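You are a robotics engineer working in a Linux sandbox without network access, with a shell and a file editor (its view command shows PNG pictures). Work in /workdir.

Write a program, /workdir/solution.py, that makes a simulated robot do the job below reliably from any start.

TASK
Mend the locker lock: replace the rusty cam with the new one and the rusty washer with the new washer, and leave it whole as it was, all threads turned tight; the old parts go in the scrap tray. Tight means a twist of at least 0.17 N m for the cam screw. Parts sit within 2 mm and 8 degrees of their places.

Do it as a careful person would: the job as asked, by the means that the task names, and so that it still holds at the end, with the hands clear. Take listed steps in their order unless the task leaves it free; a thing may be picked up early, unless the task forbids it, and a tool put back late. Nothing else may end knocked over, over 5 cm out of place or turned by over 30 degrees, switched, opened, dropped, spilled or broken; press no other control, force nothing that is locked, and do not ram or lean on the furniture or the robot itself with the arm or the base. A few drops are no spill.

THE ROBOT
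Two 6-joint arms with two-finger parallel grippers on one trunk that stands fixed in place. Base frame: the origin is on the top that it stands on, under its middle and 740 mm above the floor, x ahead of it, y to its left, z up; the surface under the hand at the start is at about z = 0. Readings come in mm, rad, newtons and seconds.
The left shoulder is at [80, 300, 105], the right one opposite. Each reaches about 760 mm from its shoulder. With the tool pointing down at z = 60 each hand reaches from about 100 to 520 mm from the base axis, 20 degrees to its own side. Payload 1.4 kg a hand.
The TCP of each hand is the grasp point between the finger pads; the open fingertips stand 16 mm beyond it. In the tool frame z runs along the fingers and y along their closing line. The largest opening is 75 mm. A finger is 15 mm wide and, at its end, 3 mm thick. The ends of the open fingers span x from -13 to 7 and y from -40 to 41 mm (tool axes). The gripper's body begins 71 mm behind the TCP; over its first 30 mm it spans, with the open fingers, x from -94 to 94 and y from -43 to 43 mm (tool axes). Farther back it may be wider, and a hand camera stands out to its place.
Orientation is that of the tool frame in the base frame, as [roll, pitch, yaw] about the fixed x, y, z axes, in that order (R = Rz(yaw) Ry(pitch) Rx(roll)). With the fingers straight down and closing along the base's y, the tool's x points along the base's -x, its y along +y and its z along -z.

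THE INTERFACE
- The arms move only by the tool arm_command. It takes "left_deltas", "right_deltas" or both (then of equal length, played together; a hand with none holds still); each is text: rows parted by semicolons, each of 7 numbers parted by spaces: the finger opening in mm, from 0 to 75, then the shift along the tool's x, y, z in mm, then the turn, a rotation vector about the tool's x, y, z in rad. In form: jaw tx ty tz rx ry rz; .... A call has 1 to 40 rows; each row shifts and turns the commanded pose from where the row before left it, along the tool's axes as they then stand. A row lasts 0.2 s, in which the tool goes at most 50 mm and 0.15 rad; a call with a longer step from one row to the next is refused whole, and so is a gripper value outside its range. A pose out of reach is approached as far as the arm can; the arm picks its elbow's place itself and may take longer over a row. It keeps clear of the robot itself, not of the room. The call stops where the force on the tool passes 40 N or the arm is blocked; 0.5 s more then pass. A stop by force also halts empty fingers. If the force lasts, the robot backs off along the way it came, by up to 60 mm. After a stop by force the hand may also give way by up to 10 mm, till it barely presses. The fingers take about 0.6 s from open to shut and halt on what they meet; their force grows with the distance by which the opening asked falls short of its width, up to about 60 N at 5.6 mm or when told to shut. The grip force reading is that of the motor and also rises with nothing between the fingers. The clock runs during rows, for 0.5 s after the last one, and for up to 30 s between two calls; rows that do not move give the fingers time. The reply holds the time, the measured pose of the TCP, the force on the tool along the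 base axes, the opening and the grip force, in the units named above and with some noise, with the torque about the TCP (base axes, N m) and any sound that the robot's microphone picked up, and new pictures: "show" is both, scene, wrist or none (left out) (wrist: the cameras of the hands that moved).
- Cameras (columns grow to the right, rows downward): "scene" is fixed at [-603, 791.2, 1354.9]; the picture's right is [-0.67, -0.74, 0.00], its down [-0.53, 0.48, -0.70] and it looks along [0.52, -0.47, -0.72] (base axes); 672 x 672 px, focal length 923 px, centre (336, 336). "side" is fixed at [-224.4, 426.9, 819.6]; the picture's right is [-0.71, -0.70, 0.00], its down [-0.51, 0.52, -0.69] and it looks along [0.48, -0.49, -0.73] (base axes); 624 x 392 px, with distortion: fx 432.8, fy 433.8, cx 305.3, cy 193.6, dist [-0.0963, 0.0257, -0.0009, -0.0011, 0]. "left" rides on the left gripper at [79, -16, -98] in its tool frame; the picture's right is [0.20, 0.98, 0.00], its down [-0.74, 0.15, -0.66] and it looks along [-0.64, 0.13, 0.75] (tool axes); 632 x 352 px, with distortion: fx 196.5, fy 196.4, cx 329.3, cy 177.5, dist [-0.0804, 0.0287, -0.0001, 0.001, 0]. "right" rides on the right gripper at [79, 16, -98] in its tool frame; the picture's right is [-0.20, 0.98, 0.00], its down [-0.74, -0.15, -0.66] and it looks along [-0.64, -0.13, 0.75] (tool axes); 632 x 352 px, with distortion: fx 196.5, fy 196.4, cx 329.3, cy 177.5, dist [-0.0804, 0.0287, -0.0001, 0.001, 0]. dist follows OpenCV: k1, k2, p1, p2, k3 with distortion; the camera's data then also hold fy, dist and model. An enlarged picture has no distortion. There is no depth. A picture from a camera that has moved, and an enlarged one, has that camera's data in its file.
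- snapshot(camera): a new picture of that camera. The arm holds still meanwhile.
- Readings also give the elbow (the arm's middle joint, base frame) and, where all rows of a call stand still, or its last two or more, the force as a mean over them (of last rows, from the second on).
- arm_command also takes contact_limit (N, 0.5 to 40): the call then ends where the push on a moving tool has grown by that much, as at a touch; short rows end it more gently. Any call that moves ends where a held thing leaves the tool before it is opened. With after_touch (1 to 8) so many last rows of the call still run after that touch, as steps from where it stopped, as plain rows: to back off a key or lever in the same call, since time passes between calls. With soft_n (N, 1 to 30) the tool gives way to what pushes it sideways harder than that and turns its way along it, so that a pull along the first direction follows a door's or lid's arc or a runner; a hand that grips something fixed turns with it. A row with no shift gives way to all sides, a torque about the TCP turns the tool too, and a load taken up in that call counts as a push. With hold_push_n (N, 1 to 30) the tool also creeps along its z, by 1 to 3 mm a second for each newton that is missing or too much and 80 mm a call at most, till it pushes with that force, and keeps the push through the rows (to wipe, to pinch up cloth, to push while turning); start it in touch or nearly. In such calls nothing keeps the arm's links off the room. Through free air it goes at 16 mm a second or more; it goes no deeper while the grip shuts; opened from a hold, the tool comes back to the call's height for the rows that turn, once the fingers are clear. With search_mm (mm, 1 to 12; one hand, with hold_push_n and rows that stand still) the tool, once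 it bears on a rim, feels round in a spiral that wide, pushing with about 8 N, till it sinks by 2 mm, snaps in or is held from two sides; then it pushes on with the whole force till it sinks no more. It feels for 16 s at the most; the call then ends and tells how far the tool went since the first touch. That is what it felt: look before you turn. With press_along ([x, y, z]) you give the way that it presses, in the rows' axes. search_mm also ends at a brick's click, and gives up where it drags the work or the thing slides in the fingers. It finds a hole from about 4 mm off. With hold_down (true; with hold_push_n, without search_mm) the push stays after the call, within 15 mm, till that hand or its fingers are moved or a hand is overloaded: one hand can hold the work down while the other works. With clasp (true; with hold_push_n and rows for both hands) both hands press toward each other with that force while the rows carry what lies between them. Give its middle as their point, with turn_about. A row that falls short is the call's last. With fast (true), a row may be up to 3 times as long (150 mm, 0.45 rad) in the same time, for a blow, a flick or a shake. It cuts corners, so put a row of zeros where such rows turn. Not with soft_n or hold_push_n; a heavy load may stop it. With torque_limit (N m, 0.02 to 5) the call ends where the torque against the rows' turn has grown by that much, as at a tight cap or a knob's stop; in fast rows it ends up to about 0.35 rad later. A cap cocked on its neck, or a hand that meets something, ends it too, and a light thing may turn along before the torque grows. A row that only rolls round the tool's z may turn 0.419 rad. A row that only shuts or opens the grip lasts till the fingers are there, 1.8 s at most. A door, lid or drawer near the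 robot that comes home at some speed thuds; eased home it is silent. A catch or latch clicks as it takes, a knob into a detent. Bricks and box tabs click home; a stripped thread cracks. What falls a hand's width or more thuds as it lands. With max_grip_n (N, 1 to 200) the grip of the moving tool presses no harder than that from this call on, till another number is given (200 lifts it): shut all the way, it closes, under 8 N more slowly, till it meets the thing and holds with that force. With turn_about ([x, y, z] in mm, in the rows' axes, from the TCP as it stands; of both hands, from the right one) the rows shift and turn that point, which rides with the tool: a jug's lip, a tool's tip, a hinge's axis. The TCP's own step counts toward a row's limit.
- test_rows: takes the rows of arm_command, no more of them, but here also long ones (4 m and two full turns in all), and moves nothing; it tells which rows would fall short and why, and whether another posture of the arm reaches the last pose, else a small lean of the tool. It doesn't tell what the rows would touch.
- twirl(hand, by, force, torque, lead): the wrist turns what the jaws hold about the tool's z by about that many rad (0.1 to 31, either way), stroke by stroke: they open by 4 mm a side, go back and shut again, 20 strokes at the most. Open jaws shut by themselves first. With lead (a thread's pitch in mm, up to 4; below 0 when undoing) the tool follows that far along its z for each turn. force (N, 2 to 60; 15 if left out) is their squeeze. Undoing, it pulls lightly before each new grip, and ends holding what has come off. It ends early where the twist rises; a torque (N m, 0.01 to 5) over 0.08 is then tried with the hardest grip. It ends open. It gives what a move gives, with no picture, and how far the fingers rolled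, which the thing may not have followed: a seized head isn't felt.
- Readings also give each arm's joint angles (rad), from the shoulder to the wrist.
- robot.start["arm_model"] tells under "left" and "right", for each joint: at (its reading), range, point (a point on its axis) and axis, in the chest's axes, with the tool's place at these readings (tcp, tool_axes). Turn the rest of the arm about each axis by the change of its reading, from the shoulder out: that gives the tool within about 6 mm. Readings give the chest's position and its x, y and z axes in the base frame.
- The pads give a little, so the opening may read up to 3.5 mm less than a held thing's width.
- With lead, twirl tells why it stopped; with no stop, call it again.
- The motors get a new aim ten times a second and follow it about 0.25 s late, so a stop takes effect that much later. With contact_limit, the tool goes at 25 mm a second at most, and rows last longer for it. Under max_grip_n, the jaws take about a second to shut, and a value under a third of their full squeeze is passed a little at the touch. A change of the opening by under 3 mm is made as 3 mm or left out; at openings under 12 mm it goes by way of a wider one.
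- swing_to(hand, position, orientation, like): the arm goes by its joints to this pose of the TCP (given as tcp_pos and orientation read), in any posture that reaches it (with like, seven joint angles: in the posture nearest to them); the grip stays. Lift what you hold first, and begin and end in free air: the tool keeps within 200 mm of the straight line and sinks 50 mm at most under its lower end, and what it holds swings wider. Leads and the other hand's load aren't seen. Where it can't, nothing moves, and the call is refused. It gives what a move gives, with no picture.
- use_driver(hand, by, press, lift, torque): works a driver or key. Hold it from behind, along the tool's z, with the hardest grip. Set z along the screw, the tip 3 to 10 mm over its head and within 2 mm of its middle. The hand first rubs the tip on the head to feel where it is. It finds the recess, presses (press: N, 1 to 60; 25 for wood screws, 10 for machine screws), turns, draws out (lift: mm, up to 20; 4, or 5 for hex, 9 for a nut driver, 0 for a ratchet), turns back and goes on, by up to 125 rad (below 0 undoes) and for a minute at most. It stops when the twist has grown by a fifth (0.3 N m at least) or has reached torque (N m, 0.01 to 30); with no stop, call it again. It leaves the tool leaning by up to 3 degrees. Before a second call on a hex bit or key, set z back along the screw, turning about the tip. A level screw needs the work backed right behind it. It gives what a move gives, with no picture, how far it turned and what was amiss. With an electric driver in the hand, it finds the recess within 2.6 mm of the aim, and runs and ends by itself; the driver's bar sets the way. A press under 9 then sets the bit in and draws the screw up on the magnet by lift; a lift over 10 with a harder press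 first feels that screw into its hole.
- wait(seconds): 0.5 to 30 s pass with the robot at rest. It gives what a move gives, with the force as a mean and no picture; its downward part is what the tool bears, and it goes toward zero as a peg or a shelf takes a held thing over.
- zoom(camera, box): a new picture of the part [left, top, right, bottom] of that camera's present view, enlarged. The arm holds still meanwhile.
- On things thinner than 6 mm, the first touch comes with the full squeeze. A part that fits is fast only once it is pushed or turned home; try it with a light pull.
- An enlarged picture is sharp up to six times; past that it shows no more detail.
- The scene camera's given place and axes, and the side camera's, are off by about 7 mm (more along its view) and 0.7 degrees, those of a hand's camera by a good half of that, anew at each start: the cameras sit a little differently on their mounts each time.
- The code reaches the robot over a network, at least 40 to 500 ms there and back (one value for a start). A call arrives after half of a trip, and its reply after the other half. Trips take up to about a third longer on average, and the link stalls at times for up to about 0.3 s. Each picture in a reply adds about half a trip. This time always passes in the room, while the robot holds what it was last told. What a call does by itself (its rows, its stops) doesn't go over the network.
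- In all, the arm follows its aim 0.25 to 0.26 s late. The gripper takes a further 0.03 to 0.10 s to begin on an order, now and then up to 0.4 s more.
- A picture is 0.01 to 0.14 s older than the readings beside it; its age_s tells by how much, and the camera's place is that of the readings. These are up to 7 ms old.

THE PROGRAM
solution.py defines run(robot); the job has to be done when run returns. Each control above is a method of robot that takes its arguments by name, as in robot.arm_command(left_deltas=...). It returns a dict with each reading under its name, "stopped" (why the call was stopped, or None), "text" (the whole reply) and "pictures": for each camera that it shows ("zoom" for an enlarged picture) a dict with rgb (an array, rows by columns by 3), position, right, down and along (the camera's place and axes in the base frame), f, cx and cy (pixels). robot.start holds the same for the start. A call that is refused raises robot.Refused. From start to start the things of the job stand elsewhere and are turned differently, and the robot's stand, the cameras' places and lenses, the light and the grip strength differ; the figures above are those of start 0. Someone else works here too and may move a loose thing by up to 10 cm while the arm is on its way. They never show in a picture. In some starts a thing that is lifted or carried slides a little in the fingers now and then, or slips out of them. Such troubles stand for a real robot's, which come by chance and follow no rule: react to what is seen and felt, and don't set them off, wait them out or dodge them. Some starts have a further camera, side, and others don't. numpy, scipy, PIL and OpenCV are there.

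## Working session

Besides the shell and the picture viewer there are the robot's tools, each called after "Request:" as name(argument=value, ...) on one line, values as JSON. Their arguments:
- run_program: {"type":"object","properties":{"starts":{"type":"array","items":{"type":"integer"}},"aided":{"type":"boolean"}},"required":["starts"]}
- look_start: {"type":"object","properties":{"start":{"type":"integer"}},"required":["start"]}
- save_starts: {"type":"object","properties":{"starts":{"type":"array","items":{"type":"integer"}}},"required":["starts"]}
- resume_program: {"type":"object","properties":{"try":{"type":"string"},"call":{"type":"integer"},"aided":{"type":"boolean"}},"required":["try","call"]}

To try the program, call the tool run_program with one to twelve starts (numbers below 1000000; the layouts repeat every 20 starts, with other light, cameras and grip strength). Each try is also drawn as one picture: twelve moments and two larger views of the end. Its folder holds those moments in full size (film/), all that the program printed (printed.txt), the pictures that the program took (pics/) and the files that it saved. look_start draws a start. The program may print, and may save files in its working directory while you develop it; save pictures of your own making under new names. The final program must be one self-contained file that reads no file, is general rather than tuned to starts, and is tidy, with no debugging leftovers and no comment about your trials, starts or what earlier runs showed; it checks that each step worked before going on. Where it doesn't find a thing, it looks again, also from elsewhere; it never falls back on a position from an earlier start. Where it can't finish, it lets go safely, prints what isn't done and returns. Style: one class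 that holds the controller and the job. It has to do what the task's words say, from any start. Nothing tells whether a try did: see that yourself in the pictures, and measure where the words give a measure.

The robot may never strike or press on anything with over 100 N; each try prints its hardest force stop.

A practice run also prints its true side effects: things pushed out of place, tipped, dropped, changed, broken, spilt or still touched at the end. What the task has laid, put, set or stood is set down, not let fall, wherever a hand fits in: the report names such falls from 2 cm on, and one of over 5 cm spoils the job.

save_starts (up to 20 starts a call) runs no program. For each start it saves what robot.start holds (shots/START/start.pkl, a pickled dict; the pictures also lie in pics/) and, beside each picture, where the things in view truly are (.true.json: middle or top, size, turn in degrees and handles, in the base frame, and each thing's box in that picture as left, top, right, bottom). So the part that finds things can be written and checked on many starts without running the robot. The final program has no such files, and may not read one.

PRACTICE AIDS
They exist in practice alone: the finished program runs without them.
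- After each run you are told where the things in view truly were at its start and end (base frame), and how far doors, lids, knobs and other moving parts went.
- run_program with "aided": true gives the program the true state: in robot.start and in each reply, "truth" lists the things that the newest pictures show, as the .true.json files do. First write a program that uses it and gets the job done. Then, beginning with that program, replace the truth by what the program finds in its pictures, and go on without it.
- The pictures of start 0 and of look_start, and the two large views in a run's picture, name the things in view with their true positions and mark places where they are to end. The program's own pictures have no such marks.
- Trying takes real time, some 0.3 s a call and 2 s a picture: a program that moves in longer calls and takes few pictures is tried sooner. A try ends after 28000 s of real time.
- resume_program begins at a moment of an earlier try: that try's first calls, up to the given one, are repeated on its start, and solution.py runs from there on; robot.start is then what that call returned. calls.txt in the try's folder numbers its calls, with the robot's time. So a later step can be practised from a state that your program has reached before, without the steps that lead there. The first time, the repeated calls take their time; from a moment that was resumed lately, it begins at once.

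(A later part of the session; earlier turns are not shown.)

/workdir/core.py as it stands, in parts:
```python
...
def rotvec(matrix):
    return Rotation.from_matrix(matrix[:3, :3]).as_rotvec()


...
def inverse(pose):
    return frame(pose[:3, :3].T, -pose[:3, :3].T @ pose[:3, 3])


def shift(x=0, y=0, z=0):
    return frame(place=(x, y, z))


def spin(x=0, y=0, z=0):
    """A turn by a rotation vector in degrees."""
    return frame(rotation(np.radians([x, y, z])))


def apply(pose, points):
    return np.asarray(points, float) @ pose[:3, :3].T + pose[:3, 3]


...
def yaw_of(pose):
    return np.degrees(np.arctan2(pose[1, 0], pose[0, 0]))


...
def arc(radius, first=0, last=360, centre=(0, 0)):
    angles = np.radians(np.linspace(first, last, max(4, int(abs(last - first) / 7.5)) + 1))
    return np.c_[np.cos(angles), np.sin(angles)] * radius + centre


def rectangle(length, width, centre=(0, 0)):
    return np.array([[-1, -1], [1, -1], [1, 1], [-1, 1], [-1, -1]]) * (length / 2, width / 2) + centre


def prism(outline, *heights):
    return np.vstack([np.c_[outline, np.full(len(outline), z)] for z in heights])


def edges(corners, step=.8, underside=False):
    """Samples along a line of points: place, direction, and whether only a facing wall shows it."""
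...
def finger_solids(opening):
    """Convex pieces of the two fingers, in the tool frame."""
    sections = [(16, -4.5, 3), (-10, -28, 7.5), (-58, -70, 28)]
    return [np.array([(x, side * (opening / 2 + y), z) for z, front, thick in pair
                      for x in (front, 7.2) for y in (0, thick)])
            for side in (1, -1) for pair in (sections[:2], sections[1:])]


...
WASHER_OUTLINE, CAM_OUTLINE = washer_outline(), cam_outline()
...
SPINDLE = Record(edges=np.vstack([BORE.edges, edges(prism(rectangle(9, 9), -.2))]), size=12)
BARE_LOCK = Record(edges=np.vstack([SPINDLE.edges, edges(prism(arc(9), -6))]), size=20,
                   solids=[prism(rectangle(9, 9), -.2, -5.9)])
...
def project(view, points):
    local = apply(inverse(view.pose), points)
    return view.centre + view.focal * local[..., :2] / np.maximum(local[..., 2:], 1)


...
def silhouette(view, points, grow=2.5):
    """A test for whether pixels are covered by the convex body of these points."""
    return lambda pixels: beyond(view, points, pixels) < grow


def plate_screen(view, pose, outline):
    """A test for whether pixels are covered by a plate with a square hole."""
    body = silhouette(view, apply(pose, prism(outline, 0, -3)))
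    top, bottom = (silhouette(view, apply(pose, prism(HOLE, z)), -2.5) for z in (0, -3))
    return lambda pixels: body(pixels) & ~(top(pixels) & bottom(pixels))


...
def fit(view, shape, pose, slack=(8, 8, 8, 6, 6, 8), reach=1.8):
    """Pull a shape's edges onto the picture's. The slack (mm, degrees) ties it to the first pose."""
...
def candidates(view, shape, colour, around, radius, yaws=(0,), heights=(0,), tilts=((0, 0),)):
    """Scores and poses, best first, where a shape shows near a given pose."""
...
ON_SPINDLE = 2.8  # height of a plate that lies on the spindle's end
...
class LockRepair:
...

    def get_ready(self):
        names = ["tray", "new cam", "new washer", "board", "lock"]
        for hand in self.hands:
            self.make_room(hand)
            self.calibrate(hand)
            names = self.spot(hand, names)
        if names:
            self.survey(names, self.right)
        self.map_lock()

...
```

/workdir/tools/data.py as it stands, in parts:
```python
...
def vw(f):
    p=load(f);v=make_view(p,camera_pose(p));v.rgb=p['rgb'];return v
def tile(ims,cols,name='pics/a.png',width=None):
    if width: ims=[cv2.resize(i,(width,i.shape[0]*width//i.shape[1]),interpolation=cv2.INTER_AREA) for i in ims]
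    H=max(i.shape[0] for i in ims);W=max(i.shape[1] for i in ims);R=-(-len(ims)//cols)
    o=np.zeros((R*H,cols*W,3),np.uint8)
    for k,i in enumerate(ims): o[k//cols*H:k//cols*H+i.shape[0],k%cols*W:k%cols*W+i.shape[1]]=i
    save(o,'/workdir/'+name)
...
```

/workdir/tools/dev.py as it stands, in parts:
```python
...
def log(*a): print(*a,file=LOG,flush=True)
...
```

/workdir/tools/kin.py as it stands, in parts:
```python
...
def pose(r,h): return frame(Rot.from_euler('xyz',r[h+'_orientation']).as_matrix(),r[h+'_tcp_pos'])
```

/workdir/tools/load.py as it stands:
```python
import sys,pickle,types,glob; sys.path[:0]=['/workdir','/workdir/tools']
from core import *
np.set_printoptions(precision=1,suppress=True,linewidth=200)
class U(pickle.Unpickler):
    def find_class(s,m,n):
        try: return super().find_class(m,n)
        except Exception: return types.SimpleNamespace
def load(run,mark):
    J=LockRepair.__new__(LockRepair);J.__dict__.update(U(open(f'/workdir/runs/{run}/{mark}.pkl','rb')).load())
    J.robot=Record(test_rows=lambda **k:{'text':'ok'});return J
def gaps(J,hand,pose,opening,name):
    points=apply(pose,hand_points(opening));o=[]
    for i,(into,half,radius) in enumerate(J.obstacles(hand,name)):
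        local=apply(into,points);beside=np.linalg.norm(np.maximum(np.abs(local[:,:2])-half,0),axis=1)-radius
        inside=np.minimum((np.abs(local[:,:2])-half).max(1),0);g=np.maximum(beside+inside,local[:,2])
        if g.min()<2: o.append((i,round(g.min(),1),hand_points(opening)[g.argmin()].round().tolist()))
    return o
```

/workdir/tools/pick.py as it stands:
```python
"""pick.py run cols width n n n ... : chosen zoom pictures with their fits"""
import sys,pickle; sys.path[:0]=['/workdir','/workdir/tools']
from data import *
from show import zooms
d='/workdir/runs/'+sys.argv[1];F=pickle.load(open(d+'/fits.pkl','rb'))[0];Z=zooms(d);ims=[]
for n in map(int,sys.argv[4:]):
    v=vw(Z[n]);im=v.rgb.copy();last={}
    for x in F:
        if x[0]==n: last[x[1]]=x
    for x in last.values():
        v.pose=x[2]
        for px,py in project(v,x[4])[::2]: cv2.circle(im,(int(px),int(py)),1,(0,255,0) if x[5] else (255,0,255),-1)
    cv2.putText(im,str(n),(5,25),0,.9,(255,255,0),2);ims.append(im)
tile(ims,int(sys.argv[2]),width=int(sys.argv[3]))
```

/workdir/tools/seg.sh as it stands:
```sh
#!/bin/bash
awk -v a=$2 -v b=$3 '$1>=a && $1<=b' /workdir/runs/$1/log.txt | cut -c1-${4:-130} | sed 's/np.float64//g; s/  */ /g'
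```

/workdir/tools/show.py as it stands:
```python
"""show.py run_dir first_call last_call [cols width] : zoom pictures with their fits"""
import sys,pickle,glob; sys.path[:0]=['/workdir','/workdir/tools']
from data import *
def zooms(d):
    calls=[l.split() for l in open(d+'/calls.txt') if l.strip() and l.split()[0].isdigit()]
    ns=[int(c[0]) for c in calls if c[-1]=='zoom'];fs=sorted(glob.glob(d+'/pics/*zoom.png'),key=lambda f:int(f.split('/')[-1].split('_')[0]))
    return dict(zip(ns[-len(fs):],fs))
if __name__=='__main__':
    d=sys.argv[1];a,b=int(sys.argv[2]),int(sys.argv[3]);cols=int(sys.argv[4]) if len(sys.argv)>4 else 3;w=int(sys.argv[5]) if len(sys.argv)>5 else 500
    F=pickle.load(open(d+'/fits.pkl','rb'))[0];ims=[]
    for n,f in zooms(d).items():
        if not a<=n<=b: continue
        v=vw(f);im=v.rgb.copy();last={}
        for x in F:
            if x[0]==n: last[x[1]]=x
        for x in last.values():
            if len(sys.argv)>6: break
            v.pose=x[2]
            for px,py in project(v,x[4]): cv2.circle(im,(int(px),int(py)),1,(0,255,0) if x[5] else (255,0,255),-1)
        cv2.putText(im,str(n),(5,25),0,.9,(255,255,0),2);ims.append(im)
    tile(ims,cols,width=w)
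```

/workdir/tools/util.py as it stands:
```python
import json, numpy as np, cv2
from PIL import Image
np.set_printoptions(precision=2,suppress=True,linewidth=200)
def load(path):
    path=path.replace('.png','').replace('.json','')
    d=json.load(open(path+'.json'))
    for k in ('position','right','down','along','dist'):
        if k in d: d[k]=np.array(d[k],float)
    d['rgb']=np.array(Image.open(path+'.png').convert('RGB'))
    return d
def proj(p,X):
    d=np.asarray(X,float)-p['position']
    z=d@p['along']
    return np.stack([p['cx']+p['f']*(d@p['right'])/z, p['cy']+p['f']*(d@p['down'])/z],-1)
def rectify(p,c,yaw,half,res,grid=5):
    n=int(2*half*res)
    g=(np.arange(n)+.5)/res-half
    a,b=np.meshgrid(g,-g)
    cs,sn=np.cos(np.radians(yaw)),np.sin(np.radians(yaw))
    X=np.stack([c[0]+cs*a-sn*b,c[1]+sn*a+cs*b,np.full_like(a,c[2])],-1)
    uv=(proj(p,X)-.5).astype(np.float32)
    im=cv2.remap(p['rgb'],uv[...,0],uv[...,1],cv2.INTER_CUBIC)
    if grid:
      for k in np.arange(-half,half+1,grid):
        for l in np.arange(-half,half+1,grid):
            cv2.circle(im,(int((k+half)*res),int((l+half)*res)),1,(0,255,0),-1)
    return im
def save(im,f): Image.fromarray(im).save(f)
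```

View /workdir/pics/a.png

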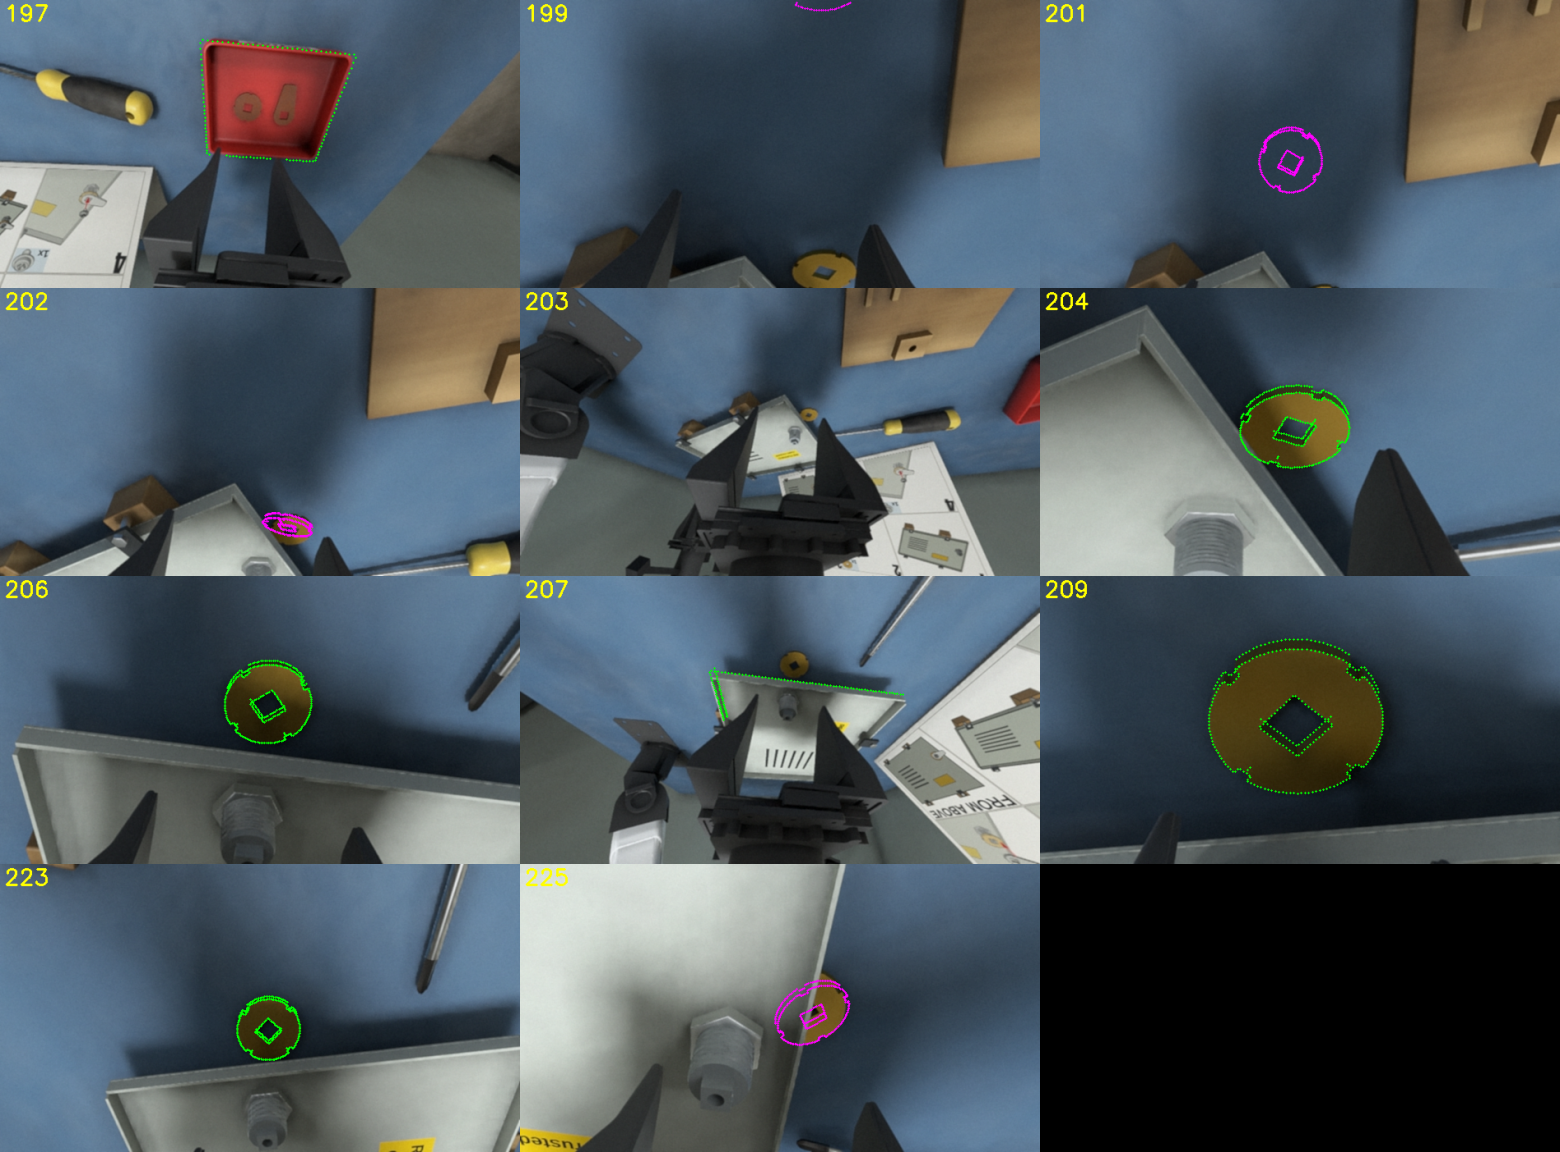

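```bash
cd /workdir && tools/seg.sh 062_start119 204 312 120 | grep -av "NO 0.[0-3]" | head -90; python3 tools/pick.py 062_start119 3 520 $(grep -a "fit WASHER" runs/062_start119/log.txt | awk '$1>204 && $1<312 {print $1}' | uniq | awk 'NR%3==1' | head -12)
```

```text
204 red (array([273.9, 275.6, 34.6]), 80)
204 find ['left', 'tray'] -> w 41.8 9.0 t 426.1
204 in_tray ['rusty washer'] -> True w 41.8 9.0 t 426.1
204 MARK scrap_rusty_washer 426.1
204 plan left cost 47.5 h345 l15 open 46 slack 15
206 fit WASHER OK 0.87 0.71 [ 198.21 -105.32 6.08] yaw 24.9 [-4.2 0.1]
207 fit ? OK 0.80 0.65 [ 192.87 -105.1 43.6 ] yaw 93.3 [ 0.3 -1.1]
207 plan left cost 77.1 h345 l20 open 39 slack 8
209 fit WASHER OK 0.93 0.68 [ 196.09 -105.96 8.47] yaw 24.8 [-4.4 0.8]
212 trim True 3 [-2.1 -4.6 -4.4] -> [-0.13 0.9 -0.89] [-0.6 -0.5 -0.3]
213 fit WASHER OK 0.93 0.68 [ 195.1 -106.21 8.39] yaw 24.8 [-4.3 0.8]
219 trim True 6 [-0.6 0.3 -7.4] -> [ 0.08 -0.41 0.65] [-1.2 -0.6 -0.5]
221 fit WASHER OK 0.94 0.68 [ 194.08 -106.17 8.45] yaw 24.7 [-4.3 0.8]
222 trim True 1 [-0.9 -1.1 -0.4] -> [-0.86 -0.28 -0.13] [-1.2 -0.2 -0.4]
224 pick ['.', 'new washer'] -> True w 30.8 9.0 t 462.6
227 fit WASHER OK 0.87 0.57 [296.15 -94.49 97.48] yaw -87.9 [-2.2 -1.6]
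227 fit BARE_LOCK OK 0.79 0.94 [301.01 -96.53 64.04] yaw -87.5 [-3.2 -0.3]
233 trim True 5 [ 2.9 -3. -2.1] -> [ 0.26 0.34 -0.53] [-1. -0. 0.]
234 trim True 1 [ 0.4 0.3 -3. ] -> [ 0.29 0.29 -1.9 ] [-1.2 0. 0. ]
235 fit WASHER OK 0.87 0.60 [300.54 -98.31 68.75] yaw -87.1 [-3.3 -1.2]
235 fit SPINDLE NO 0.76 0.12 [300.86 -95.39 65.04] yaw -87.7 [-3.2 -0.3]
236 trim True 1 [ 0.3 1.8 -1.9] -> [ 0.16 -1.18 0.6 ] [-1.7 -0. -0.5]
237 fit WASHER OK 0.87 0.59 [300.49 -96.48 66.87] yaw -87.3 [-3.4 -0.2]
237 fit SPINDLE OK 0.61 0.27 [305.27 -98.76 64.12] yaw -87.4 [-3.2 -0.3]
238 trim True 1 [ 4.7 -2.3 -1.1] -> [ 0.11 -0.79 -0.97] [0.3 0.9 1.2]
239 fit WASHER OK 0.86 0.59 [305.19 -99.47 67.34] yaw -88.6 [-4.2 0.1]
240 trim True 1 [-0. 0.7 0.4] -> [-0.24 -1.16 0.65] [0.2 1. 0.9]
241 fit WASHER OK 0.87 0.59 [305.3 -99.16 67.41] yaw -88.2 [-4.2 0. ]
242 trim True 1 [-0.1 0.4 -1.1] -> [-0.29 -1.7 -0.68] [0.1 0.9 0.3]
243 fit WASHER OK 0.86 0.59 [305.17 -98.49 67.17] yaw -87.7 [-4.2 -0.1]
243 fit SPINDLE NO 0.42 0.21 [301. -98.18 64.35] yaw -87.4 [-3.2 -0.3]
244 trim True 1 [ 0. -0.3 -1.1] -> [-1. -2.09 -0.71] [0.1 0.9 0. ]
245 fit WASHER OK 0.87 0.59 [305.88 -98.22 66.89] yaw -87.4 [-4.1 -0.1]
245 fit SPINDLE NO 0.44 0.22 [301.84 -98.15 64.02] yaw -87.4 [-3.2 -0.3]
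246 trim True 1 [-0.7 -0.5 -1.1] -> [ 0.28 -1.75 -0.93] [ 0.2 0.6 -0.2]
247 fit WASHER OK 0.86 0.59 [304.81 -98.42 67.11] yaw -87.2 [-3.9 -0.1]
247 fit SPINDLE NO 0.49 0.24 [301.46 -98.3 64.31] yaw -87.4 [-3.2 -0.3]
248 trim True 1 [ 0.3 -0.3 -1.1] -> [-0.03 -1.96 -0.54] [ 0.1 0.6 -0.1]
249 fit WASHER OK 0.87 0.59 [304.93 -98.39 67.02] yaw -87.3 [-3.9 -0.1]
249 steer left 18 8 none -1.2,-5.0,3.0 none none none none none z 3.0 []
254 fit WASHER NO 0.47 0.56 [307.33 -99.87 67.84] yaw -85.4 [-1. -1.]
254 fit WASHER OK 0.86 0.57 [ 307.79 -104.89 65.9 ] yaw -85.5 [-0.8 -5.1]
254 press_home False [(76.6), (66.5), (86.1), (80.1)] [] [0.0, -0.9, 3.3] t 503.
262 trim True 6 [ 3. -5.6 0.5] -> [-0.16 1.02 0.58] [ 0. -0.2 0.1]
263 trim True 1 [-0. 1. -1.9] -> [ 0.48 0.16 -0.68] [-0.3 -0.3 0.1]
264 fit WASHER OK 0.87 0.57 [ 304.75 -100.12 67.9 ] yaw -87.9 [0.4 9.3]
265 trim True 1 [ 0.6 1.8 -2.3] -> [ 0.96 0.34 -2.13] [ 9.4 -3.7 1. ]
266 fit WASHER OK 0.87 0.57 [ 304.34 -100.22 67.83] yaw -88.1 [0.4 9.2]
267 trim True 1 [ 1. 1.9 -2.2] -> [ 0.11 -0.17 -2.1 ] [ 9.2 -3.4 1. ]
268 fit WASHER OK 0.87 0.57 [305.38 -99.55 68.2 ] yaw -88.2 [0.1 9. ]
268 fit SPINDLE NO 0.44 0.20 [302.26 -97.98 64.98] yaw -87.4 [-3.2 -0.3]
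269 trim True 1 [ 0. 1.2 -2.5] -> [ 0.15 -0.39 -1.76] [ 9.1 -3.2 0.9]
270 fit WASHER OK 0.87 0.57 [305.34 -99.31 67.93] yaw -88.0 [-0.1 8.8]
271 trim True 1 [ 0. 0.9 -2.2] -> [-0.27 -0.6 -1.68] [ 9.1 -3.1 1. ]
272 fit WASHER OK 0.87 0.57 [305.93 -99.08 67.98] yaw -88.1 [-0.1 8.8]
273 trim True 1 [-0.6 0.7 -2.3] -> [ 0.66 -0.1 -1.69] [ 9.1 -3.2 0.7]
274 fit WASHER OK 0.87 0.57 [305.26 -99.49 67.83] yaw -87.9 [-0. 8.8]
274 steer left 25 6 none none none none none z 3.8 []
279 fit WASHER OK 0.89 0.56 [ 307.47 -104.35 66.64] yaw -84.4 [ 3.6 -0.1]
279 press_home False [(76.5), (65.8), (86.4), (80.5)] [] [-0.7, -0.5, 1.1] t 536
282 fit WASHER OK 0.85 0.55 [301.83 -98.24 100.31] yaw -87.2 [-2.8 -1. ]
282 fit BARE_LOCK OK 0.84 0.94 [301.27 -97.29 65.81] yaw -87.1 [-2.8 0.2]
286 trim True 3 [ 2.4 -0.5 -4.2] -> [-0.49 -0.29 0.54] [-0.9 -0.3 -0.2]
287 trim True 1 [-0.4 -0.3 -2. ] -> [-0.43 -0.35 0.28] [-1.2 -0.3 0.3]
288 fit WASHER OK 0.89 0.56 [301.65 -98.04 68.94] yaw -87.2 [-2.6 -1.1]
288 fit SPINDLE NO 0.72 0.13 [301.44 -97.88 66.09] yaw -87.1 [-2.8 0.2]
289 trim True 1 [-0.4 0.7 -1. ] -> [-0.41 -0.64 0.17] [-1.4 -0.3 0.1]
290 fit WASHER OK 0.88 0.56 [301.74 -97.91 68.53] yaw -87.1 [-2.3 -1.1]
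290 fit SPINDLE NO 0.76 0.12 [300.72 -96.33 65.67] yaw -87.0 [-2.8 0.2]
291 trim True 1 [-0.5 0.5 -1. ] -> [ 0.79 -0.32 -0.34] [-1.5 -0.6 0. ]
292 fit WASHER OK 0.88 0.56 [300.52 -98.75 68.54] yaw -87.1 [-2.3 -1.1]
292 fit SPINDLE NO 0.84 0.12 [301.07 -97.03 65.75] yaw -87.1 [-2.8 0.2]
293 trim True 1 [ 0.7 1.4 -0.9] -> [-0.37 -0.76 -0.47] [-1.7 -0.1 -0.2]
294 fit WASHER OK 0.89 0.56 [301.6 -97.94 68.7 ] yaw -87.1 [-2.8 -1.4]
294 fit SPINDLE NO 0.59 0.15 [ 300.35 -100.41 65.89] yaw -87.1 [-2.8 0.2]
295 trim True 1 [-0.4 0.6 -1. ] -> [-0.15 -0.6 -0.24] [-1.6 -0.2 -0.1]
296 fit WASHER OK 0.88 0.56 [301.32 -98.03 68.61] yaw -86.7 [-2.7 -1.4]
296 fit SPINDLE NO 0.58 0.18 [ 300.17 -100.51 65.8 ] yaw -87.1 [-2.8 0.2]
297 trim True 1 [-0.2 0.6 -0.9] -> [-0.39 -0.72 -0.31] [-1.6 -0.2 -0.5]
298 fit WASHER OK 0.89 0.56 [301.64 -98.01 68.61] yaw -86.7 [-2.7 -1.4]
298 steer left 27 6 none none none none none z 2.8 []
299 STOP stopped in row 6 (left hand): the held thing left the tool; the commanded pose is now the measured one
305 press_home False [(74.6), (65.9), (84.4), (79.8)] [] [-2.8, 2.6, 7.0] t 571.
306 seat ['left'] -> False w 19.8 9.0 t 572.8
309 fit WASHER NO 0.42 0.71 [302.56 -88.28 61.37] yaw -18.4 [-3.2 1.6]
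309 fit WASHER NO 0.42 0.71 [301.78 -86.97 62.4 ] yaw -16.2 [-8.5 3.2]
310 fit WASHER NO 0.41 0.72 [ 314.42 -135.12 23.22] yaw -11.7 [-4.6 -5.6]
311 fit WASHER NO 0.42 0.72 [ 309.2 -107.01 39.02] yaw -14.1 [-2.8 -0.7]
311 fit WASHER NO 0.41 0.68 [ 308.72 -106. 43.82] yaw -49.4 [27. 11.7]
```

View /workdir/pics/a.png

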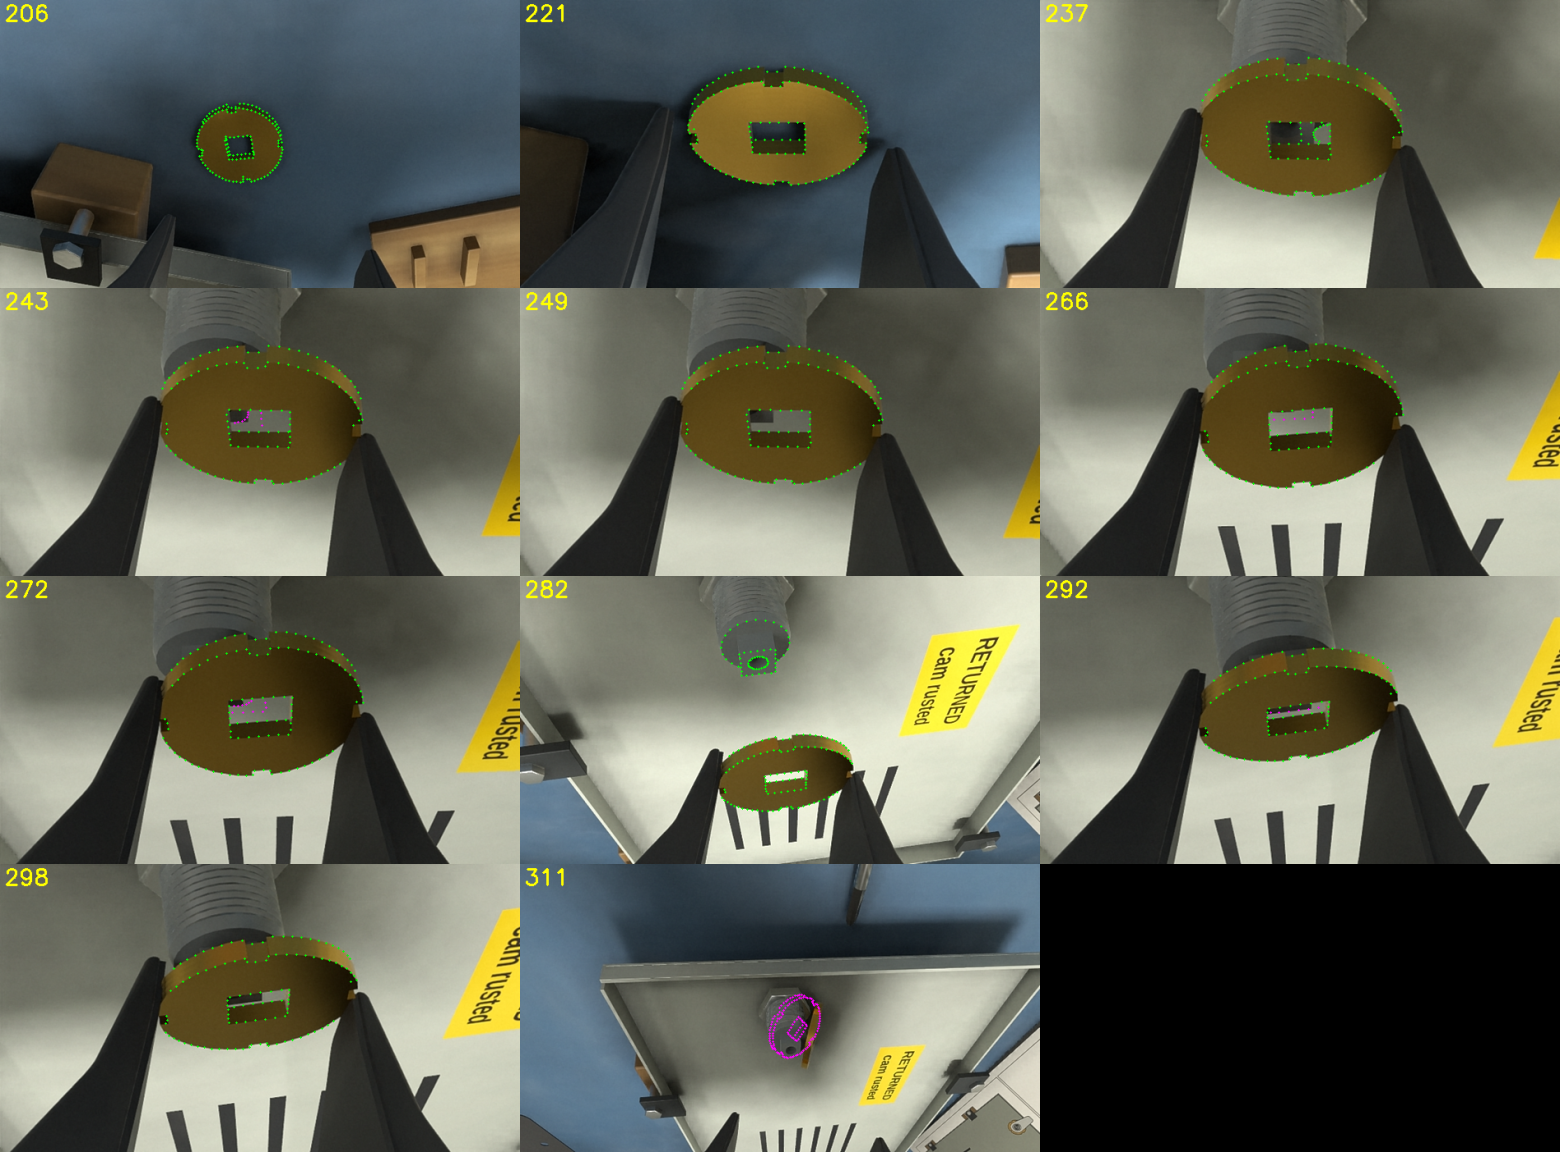

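```bash
cd /workdir && cat > /tmp/t9.py <<'EOF'
import sys; sys.path[:0]=['/workdir','/workdir/tools']
from load import *
from data import vw,tile
from show import zooms
ims=[]
for s in (102,106,107,111,113,118):
    run=f'062_start{s}';d='/workdir/runs/'+run;F=pickle.load(open(d+'/fits.pkl','rb'))[0];Z=zooms(d)
    f=[f for f in F if f[1]=='BARE_LOCK' and f[5]][0]
    v=vw(Z[f[0]]);v.pose=f[2];T=f[3]@spin(z=90*round((90-yaw_of(f[3]))/90));k=4
    im=cv2.resize(v.rgb,None,fx=k,fy=k,interpolation=cv2.INTER_CUBIC)
    for E,c in((BARE_LOCK.edges,(0,255,0)),(edges(prism(arc(13.3)[::8],-24)),(255,0,255)),(edges(prism(arc(13.3)[::8],-28)),(255,255,0)),(edges(prism(arc(9.5),-24)),(0,255,255))):
        for px,py in project(v,apply(T,E[:,:3]))*k: cv2.circle(im,(int(px),int(py)),2,c,-1)
    x,y=(project(v,apply(T,(0,0,-14)))*k).astype(int);r=380
    ims.append(np.pad(im,((r,r),(r,r),(0,0)))[y:y+2*r,x:x+2*r])
tile(ims,3,width=520)
EOF
python3 /tmp/t9.py
```

```text
(no output)
```

View /workdir/pics/a.png

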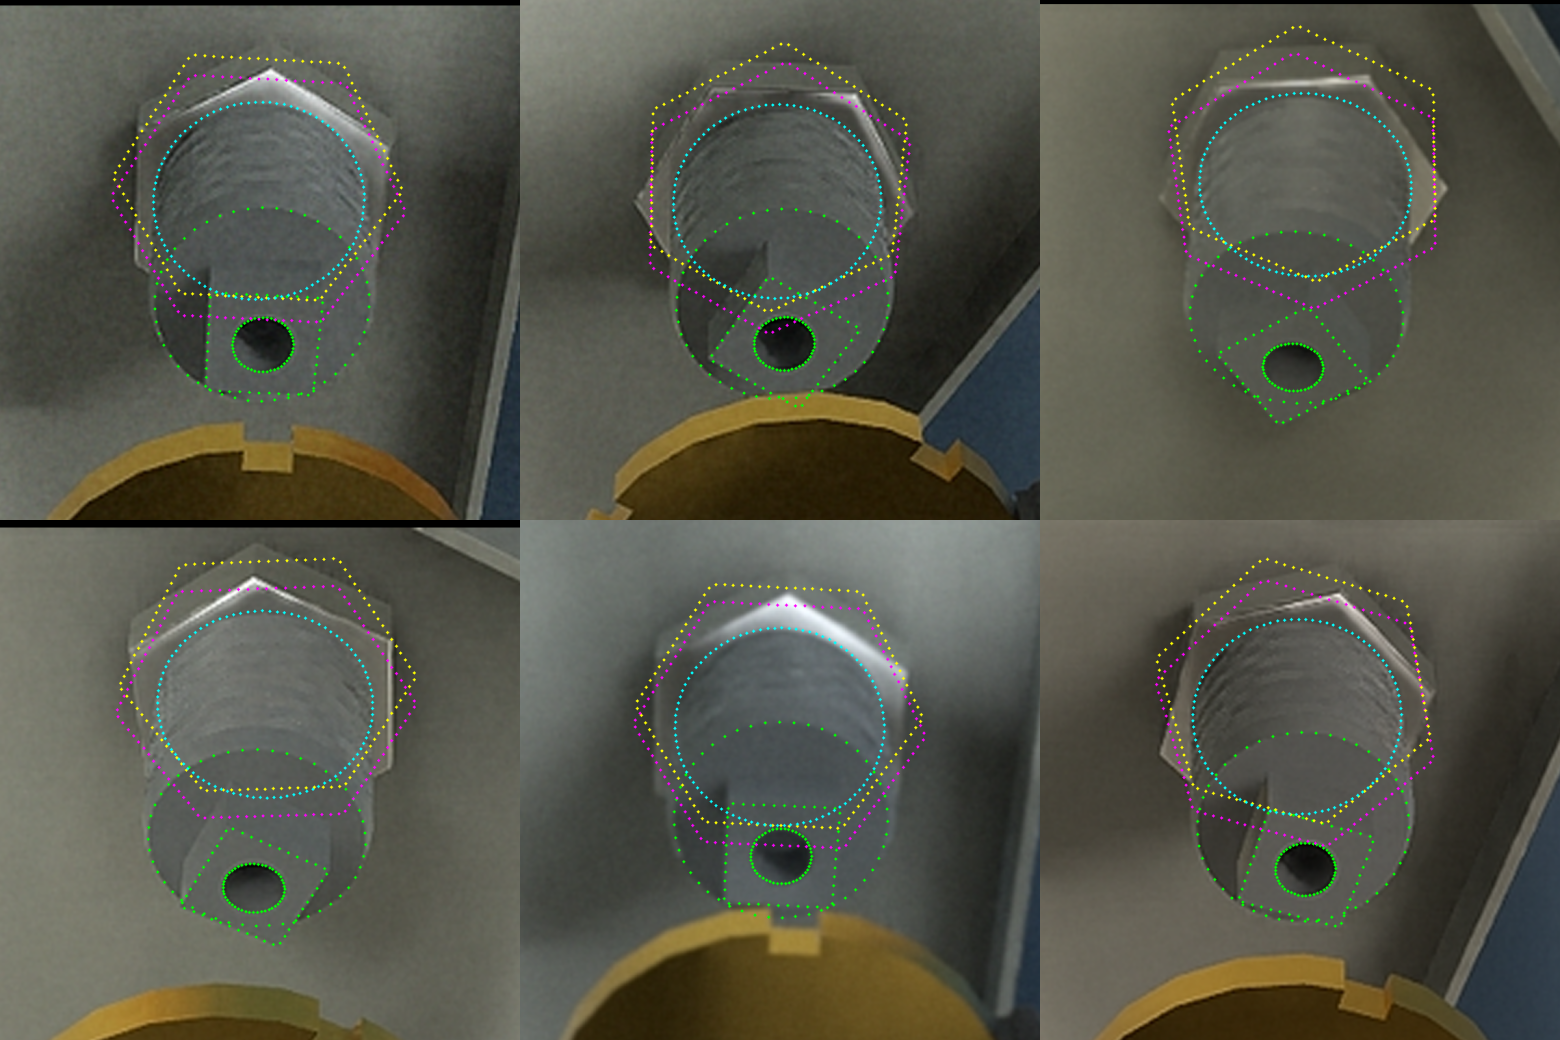

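```bash
cd /workdir && cat > /tmp/t10.py <<'EOF'
import sys,re; sys.path[:0]=['/workdir','/workdir/tools']
from load import *
from data import vw
from show import zooms
import core,time
def model(R=13.2,z=-24): return Record(edges=np.vstack([SPINDLE.edges, edges(prism(arc(9), -6)), edges(prism(arc(R, 30, 390)[::8], z)), edges(prism(arc(9.5), z), underside=True)]), size=22,
   solids=[prism(rectangle(9,9), -.2, -5.9), prism(arc(9.3), -6.5, z+.1)])
M=model()
def up(T): return T@spin(z=90*round((90-yaw_of(T))/90))
def one(run):
    d='/workdir/runs/'+run;F=pickle.load(open(d+'/fits.pkl','rb'))[0];Z=zooms(d);J=load(run,'get_ready');out=[]
    def view(n):
        w=[f for f in F if f[0]==n and f[1]=='WASHER'][-1];v=vw(Z[n]);v.pose=w[2]
        l=[l for l in open(d+'/log.txt',errors='ignore') if "pick ['.', 'new washer'] -> True" in l and int(l.split()[0])<n][-1].split()
        hand=J.left if abs(float(l[l.index('w')+1])-30.8)<1.5 else J.right
        tool=v.pose@inverse(hand.mount)
        v.screens=[silhouette(v,apply(tool,s),4) for s in finger_solids(30.8)]+[plate_screen(v,w[3],WASHER_OUTLINE)]
        return v,w[3]
    L={}
    for f in [f for f in F if f[1]=='BARE_LOCK' and f[5]][:2]:
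        v,_=view(f[0]);T=up(f[3])
        r=max((fit(v,M,T@shift(z=0)@spin(*t),slack=(4,4,2,2,2,1.5),reach=1.2) for t in((0,0),(2,0),(-2,0),(0,2),(0,-2))),key=lambda x:x.score);L[f[0]]=r.pose
        out.append('lock %d %.2f/%.2f %s %s'%(f[0],r.score,r.share,(inverse(T)@r.pose)[:3,3],np.degrees(rotvec(inverse(T)@r.pose)))+' '+' '.join('%.2f'%fit(v,model(*p),r.pose,slack=(4,4,2,2,2,1.5),reach=.6).score for p in((12.9,-24),(13.5,-24),(13.2,-23),(13.2,-25))))
    ns=sorted({f[0] for f in F if f[1]=='SPINDLE'}&{f[0] for f in F if f[1]=='WASHER'})[:(20 if run[-3:]=='119' else 6)]
    for n in ns:
        v,part=view(n);sp=[f for f in F if f[0]==n and f[1]=='SPINDLE'][-1];lock=L[max(k for k in L if k<n)]
        h=(inverse(lock)@part)[2,3];end=lock@shift(z=min(h-ON_SPINDLE,1))
        o='%d h%.1f %s'%(n,h,(inverse(up(sp[3]))@part)[:2,3].round(1) if sp[5] else '-')
        st=[p for sh in (SPINDLE,M) for _,p in candidates(v,sh,None,end,5,(-3,0,3),(0,-2))[:3]]+[end@shift(x,y) for x,y in product((-3,0,3),repeat=2)]
        for zs,starts in ((.01,[p@shift(z=-(inverse(end)@p)[2,3]) for p in st]),(1,st)):
            b=max((fit(v,M,p,slack=(3,3,zs,.4,.4,1.5),reach=1.2) for p in starts),key=lambda f:f.score)
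            o+='|%s %.2f/%.2f'%((inverse(b.pose)@part)[:3,3].round(1),b.score,b.share)
        out.append(o)
    return run+'\n  '+'\n  '.join(out)
from multiprocessing import Pool
for o in Pool(2).map(one,['062_start%d'%s for s in (102,107,111,113,118,119)]): print(o)
EOF
python3 /tmp/t10.py | sed 's/  */ /g'
```

```text
062_start102
 lock 243 0.67/0.74 [ 0.08 -0.84 -1.47] [-1.24 -0.56 -0.67] 0.74 0.62 0.66 0.68
 248 h4.5 [-1.3 1.1]|[-1.4 1.7 3.5] 0.67/0.40|[-1.3 1.2 2.8] 0.67/0.40
 250 h4.4 [-1. 1.2]|[-1.1 1.6 3.4] 0.67/0.39|[-1. 2. 3.9] 0.68/0.40
 252 h5.1 [-0.4 0.2]|[-0.3 1.2 4.1] 0.66/0.36|[-0.3 0.7 3.4] 0.67/0.36
 254 h5.1 [-0.1 -0.2]|[-0.1 0.7 4.1] 0.63/0.34|[-0.1 0.9 4.4] 0.64/0.36
 256 h3.9 [-0.2 0.9]|[-0.2 0.9 2.9] 0.72/0.39|[-0.2 0.7 2.6] 0.71/0.39
 258 h3.8 [-0.4 0.9]|[-0.4 0.8 2.8] 0.71/0.39|[-0.4 0.5 2.5] 0.70/0.39
062_start107
 lock 312 0.75/0.72 [-0.24 -0.34 -0.5 ] [-0.65 1.54 0.01] 0.76 0.66 0.73 0.74
 321 h5.6 [-0.3 -1.7]|[ 0. -1.2 4.6] 0.73/0.18|[ 1.2 -0. 6. ] 0.79/0.19
 323 h5.3 [-0.5 -1.1]|[-0.2 -0.7 4.3] 0.70/0.19|[0.7 0.4 5.5] 0.77/0.20
 325 h2.7 [1.8 2.1]|[1.7 2. 2.8] 0.77/0.38|[1.7 2. 2.8] 0.77/0.38
 327 h3.6 [0.7 0.1]|[0.6 0.1 2.8] 0.64/0.32|[1.4 1.1 3.9] 0.71/0.33
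 329 h3.5 [0.7 0.2]|[0.6 0.1 2.8] 0.66/0.33|[1.4 1.1 4. ] 0.74/0.33
 331 h3.6 [0.7 0.2]|[0.6 0.1 2.8] 0.67/0.33|[1.3 0.9 3.7] 0.73/0.33
062_start111
 lock 222 0.79/0.72 [-0.74 -0.33 -0.99] [-0.23 0.88 0.05] 0.79 0.70 0.72 0.77
 230 h4.9 [0.8 0.9]|[-0.4 -0.9 3.9] 0.58/0.25|[ 1.4 -0.1 5.8] 0.69/0.27
 232 h5.0 -|[-2.6 -2.4 4. ] 0.73/0.18|[-1.8 -2.2 4.9] 0.82/0.18
 234 h3.6 [-0.7 -1.4]|[-0.8 -1.4 2.8] 0.72/0.27|[ 0.4 -0.9 3.9] 0.78/0.27
 236 h3.3 [-0.7 -0.5]|[-0.8 -0.5 2.8] 0.72/0.30|[ 0.3 -0.1 3.8] 0.80/0.30
 238 h3.6 [-0.6 -0.4]|[-0.7 -0.4 2.8] 0.73/0.30|[ 0.1 -0. 3.6] 0.79/0.31
 240 h3.5 [-0.3 -0.2]|[-0.3 -0.2 2.8] 0.74/0.32|[0.4 0.1 3.5] 0.80/0.33
062_start113
 lock 285 0.67/0.68 [ 0.05 -0.5 -0.98] [-1.25 0.14 0.34] 0.72 0.61 0.65 0.67
 293 h5.0 [0.5 1.5]|[0.4 2.1 4. ] 0.66/0.40|[0.5 1.2 2.6] 0.68/0.39
 295 h4.7 [0.4 1.3]|[0.4 1.7 3.6] 0.65/0.39|[0.4 1.6 3.4] 0.64/0.39
 297 h4.6 [ 0.1 -0. ]|[-0. 0.4 3.6] 0.72/0.37|[-0. 0.5 3.7] 0.72/0.37
 299 h4.0 [0. 0.4]|[-0. 0.5 3. ] 0.67/0.37|[-0. 0.4 2.8] 0.67/0.37
 301 h3.5 [0. 0.2]|[-0. 0.2 2.8] 0.68/0.37|[-0. 0.1 2.7] 0.69/0.37
062_start118
 lock 264 0.71/0.72 [ 0.19 -0.45 -0.79] [-0.61 0.35 0.13] 0.80 0.61 0.69 0.73
 269 h3.4 [0.5 1.7]|[0.5 1.7 2.8] 0.73/0.40|[0.5 1.9 3.1] 0.73/0.40
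 271 h3.6 [0.2 1.3]|[0.2 1.2 2.8] 0.77/0.39|[0.1 1.7 3.3] 0.77/0.39
 273 h3.4 [-0.1 0.4]|[-0.1 0.3 2.8] 0.78/0.35|[-0.3 0.9 3.5] 0.79/0.34
 275 h2.8 [-0. 0.4]|[0. 0.4 2.8] 0.79/0.34|[-0.2 1. 3.7] 0.79/0.33
062_start119
 lock 227 0.71/0.65 [-0.43 0.02 -0.45] [ 0.1 0.21 -0.02] 0.75 0.68 0.71 0.71
 lock 282 0.81/0.53 [-0.59 -0.04 -0.51] [ 0.09 0.53 -0.11] 0.80 0.73 0.76 0.78
 235 h5.2 -|[-2.1 -2.2 4.2] 0.84/0.13|[-1.1 -2.3 5. ] 0.90/0.13
 237 h3.3 [2.5 4.5]|[ 0.6 -2.5 2.8] 0.68/0.18|[ 2. -2.5 3.8] 0.72/0.20
 239 h3.5 -|[-3.1 -6.2 2.8] 0.86/0.12|[-2.6 -6.3 3.3] 0.88/0.12
 241 h3.6 -|[-2.8 -6.4 2.8] 0.88/0.12|[-2.2 -6.5 3.4] 0.90/0.12
 243 h3.3 -|[-2.3 -6.4 2.8] 0.88/0.12|[-2. -6.4 3.1] 0.87/0.13
 245 h3.0 -|[-2. -6.2 2.8] 0.86/0.13|[-1.5 -6.3 3.3] 0.86/0.13
 247 h3.3 -|[-2. -5.5 2.8] 0.89/0.13|[-1.7 -5.6 3. ] 0.90/0.13
 264 h4.1 -|[-3.9 -5.6 3.1] 0.82/0.08|[-3.4 -5.4 3.7] 0.86/0.08
 266 h4.1 -|[-4.2 -5.4 3.1] 0.86/0.08|[-3.4 -5.6 3.4] 0.90/0.08
 268 h4.4 -|[-3.1 -6.3 3.4] 0.87/0.09|[-2.6 -6.4 3.8] 0.89/0.09
 270 h4.1 -|[-2.7 -7. 3.2] 0.89/0.10|[-2.1 -7.1 3.6] 0.90/0.10
 272 h4.1 -|[-2.5 -7.1 3.2] 0.88/0.10|[-2.1 -7.2 3.5] 0.89/0.10
 288 h3.6 -|[-2.2 -1.9 2.8] 0.86/0.13|[-1.4 -1.9 3.3] 0.90/0.14
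 290 h3.2 -|[-1.7 -1.9 2.8] 0.90/0.14|[-1.5 -1.9 2.9] 0.91/0.14
 292 h3.2 -|[-1.7 -1.9 2.8] 0.87/0.13|[-1.2 -1.9 3.1] 0.86/0.14
 294 h3.4 -|[-0.8 -3.5 2.8] 0.82/0.17|[-0.3 -3.5 3.2] 0.85/0.15
 296 h3.3 -|[-0.9 -3.4 2.8] 0.87/0.16|[-0.7 -3.4 2.9] 0.88/0.16
```

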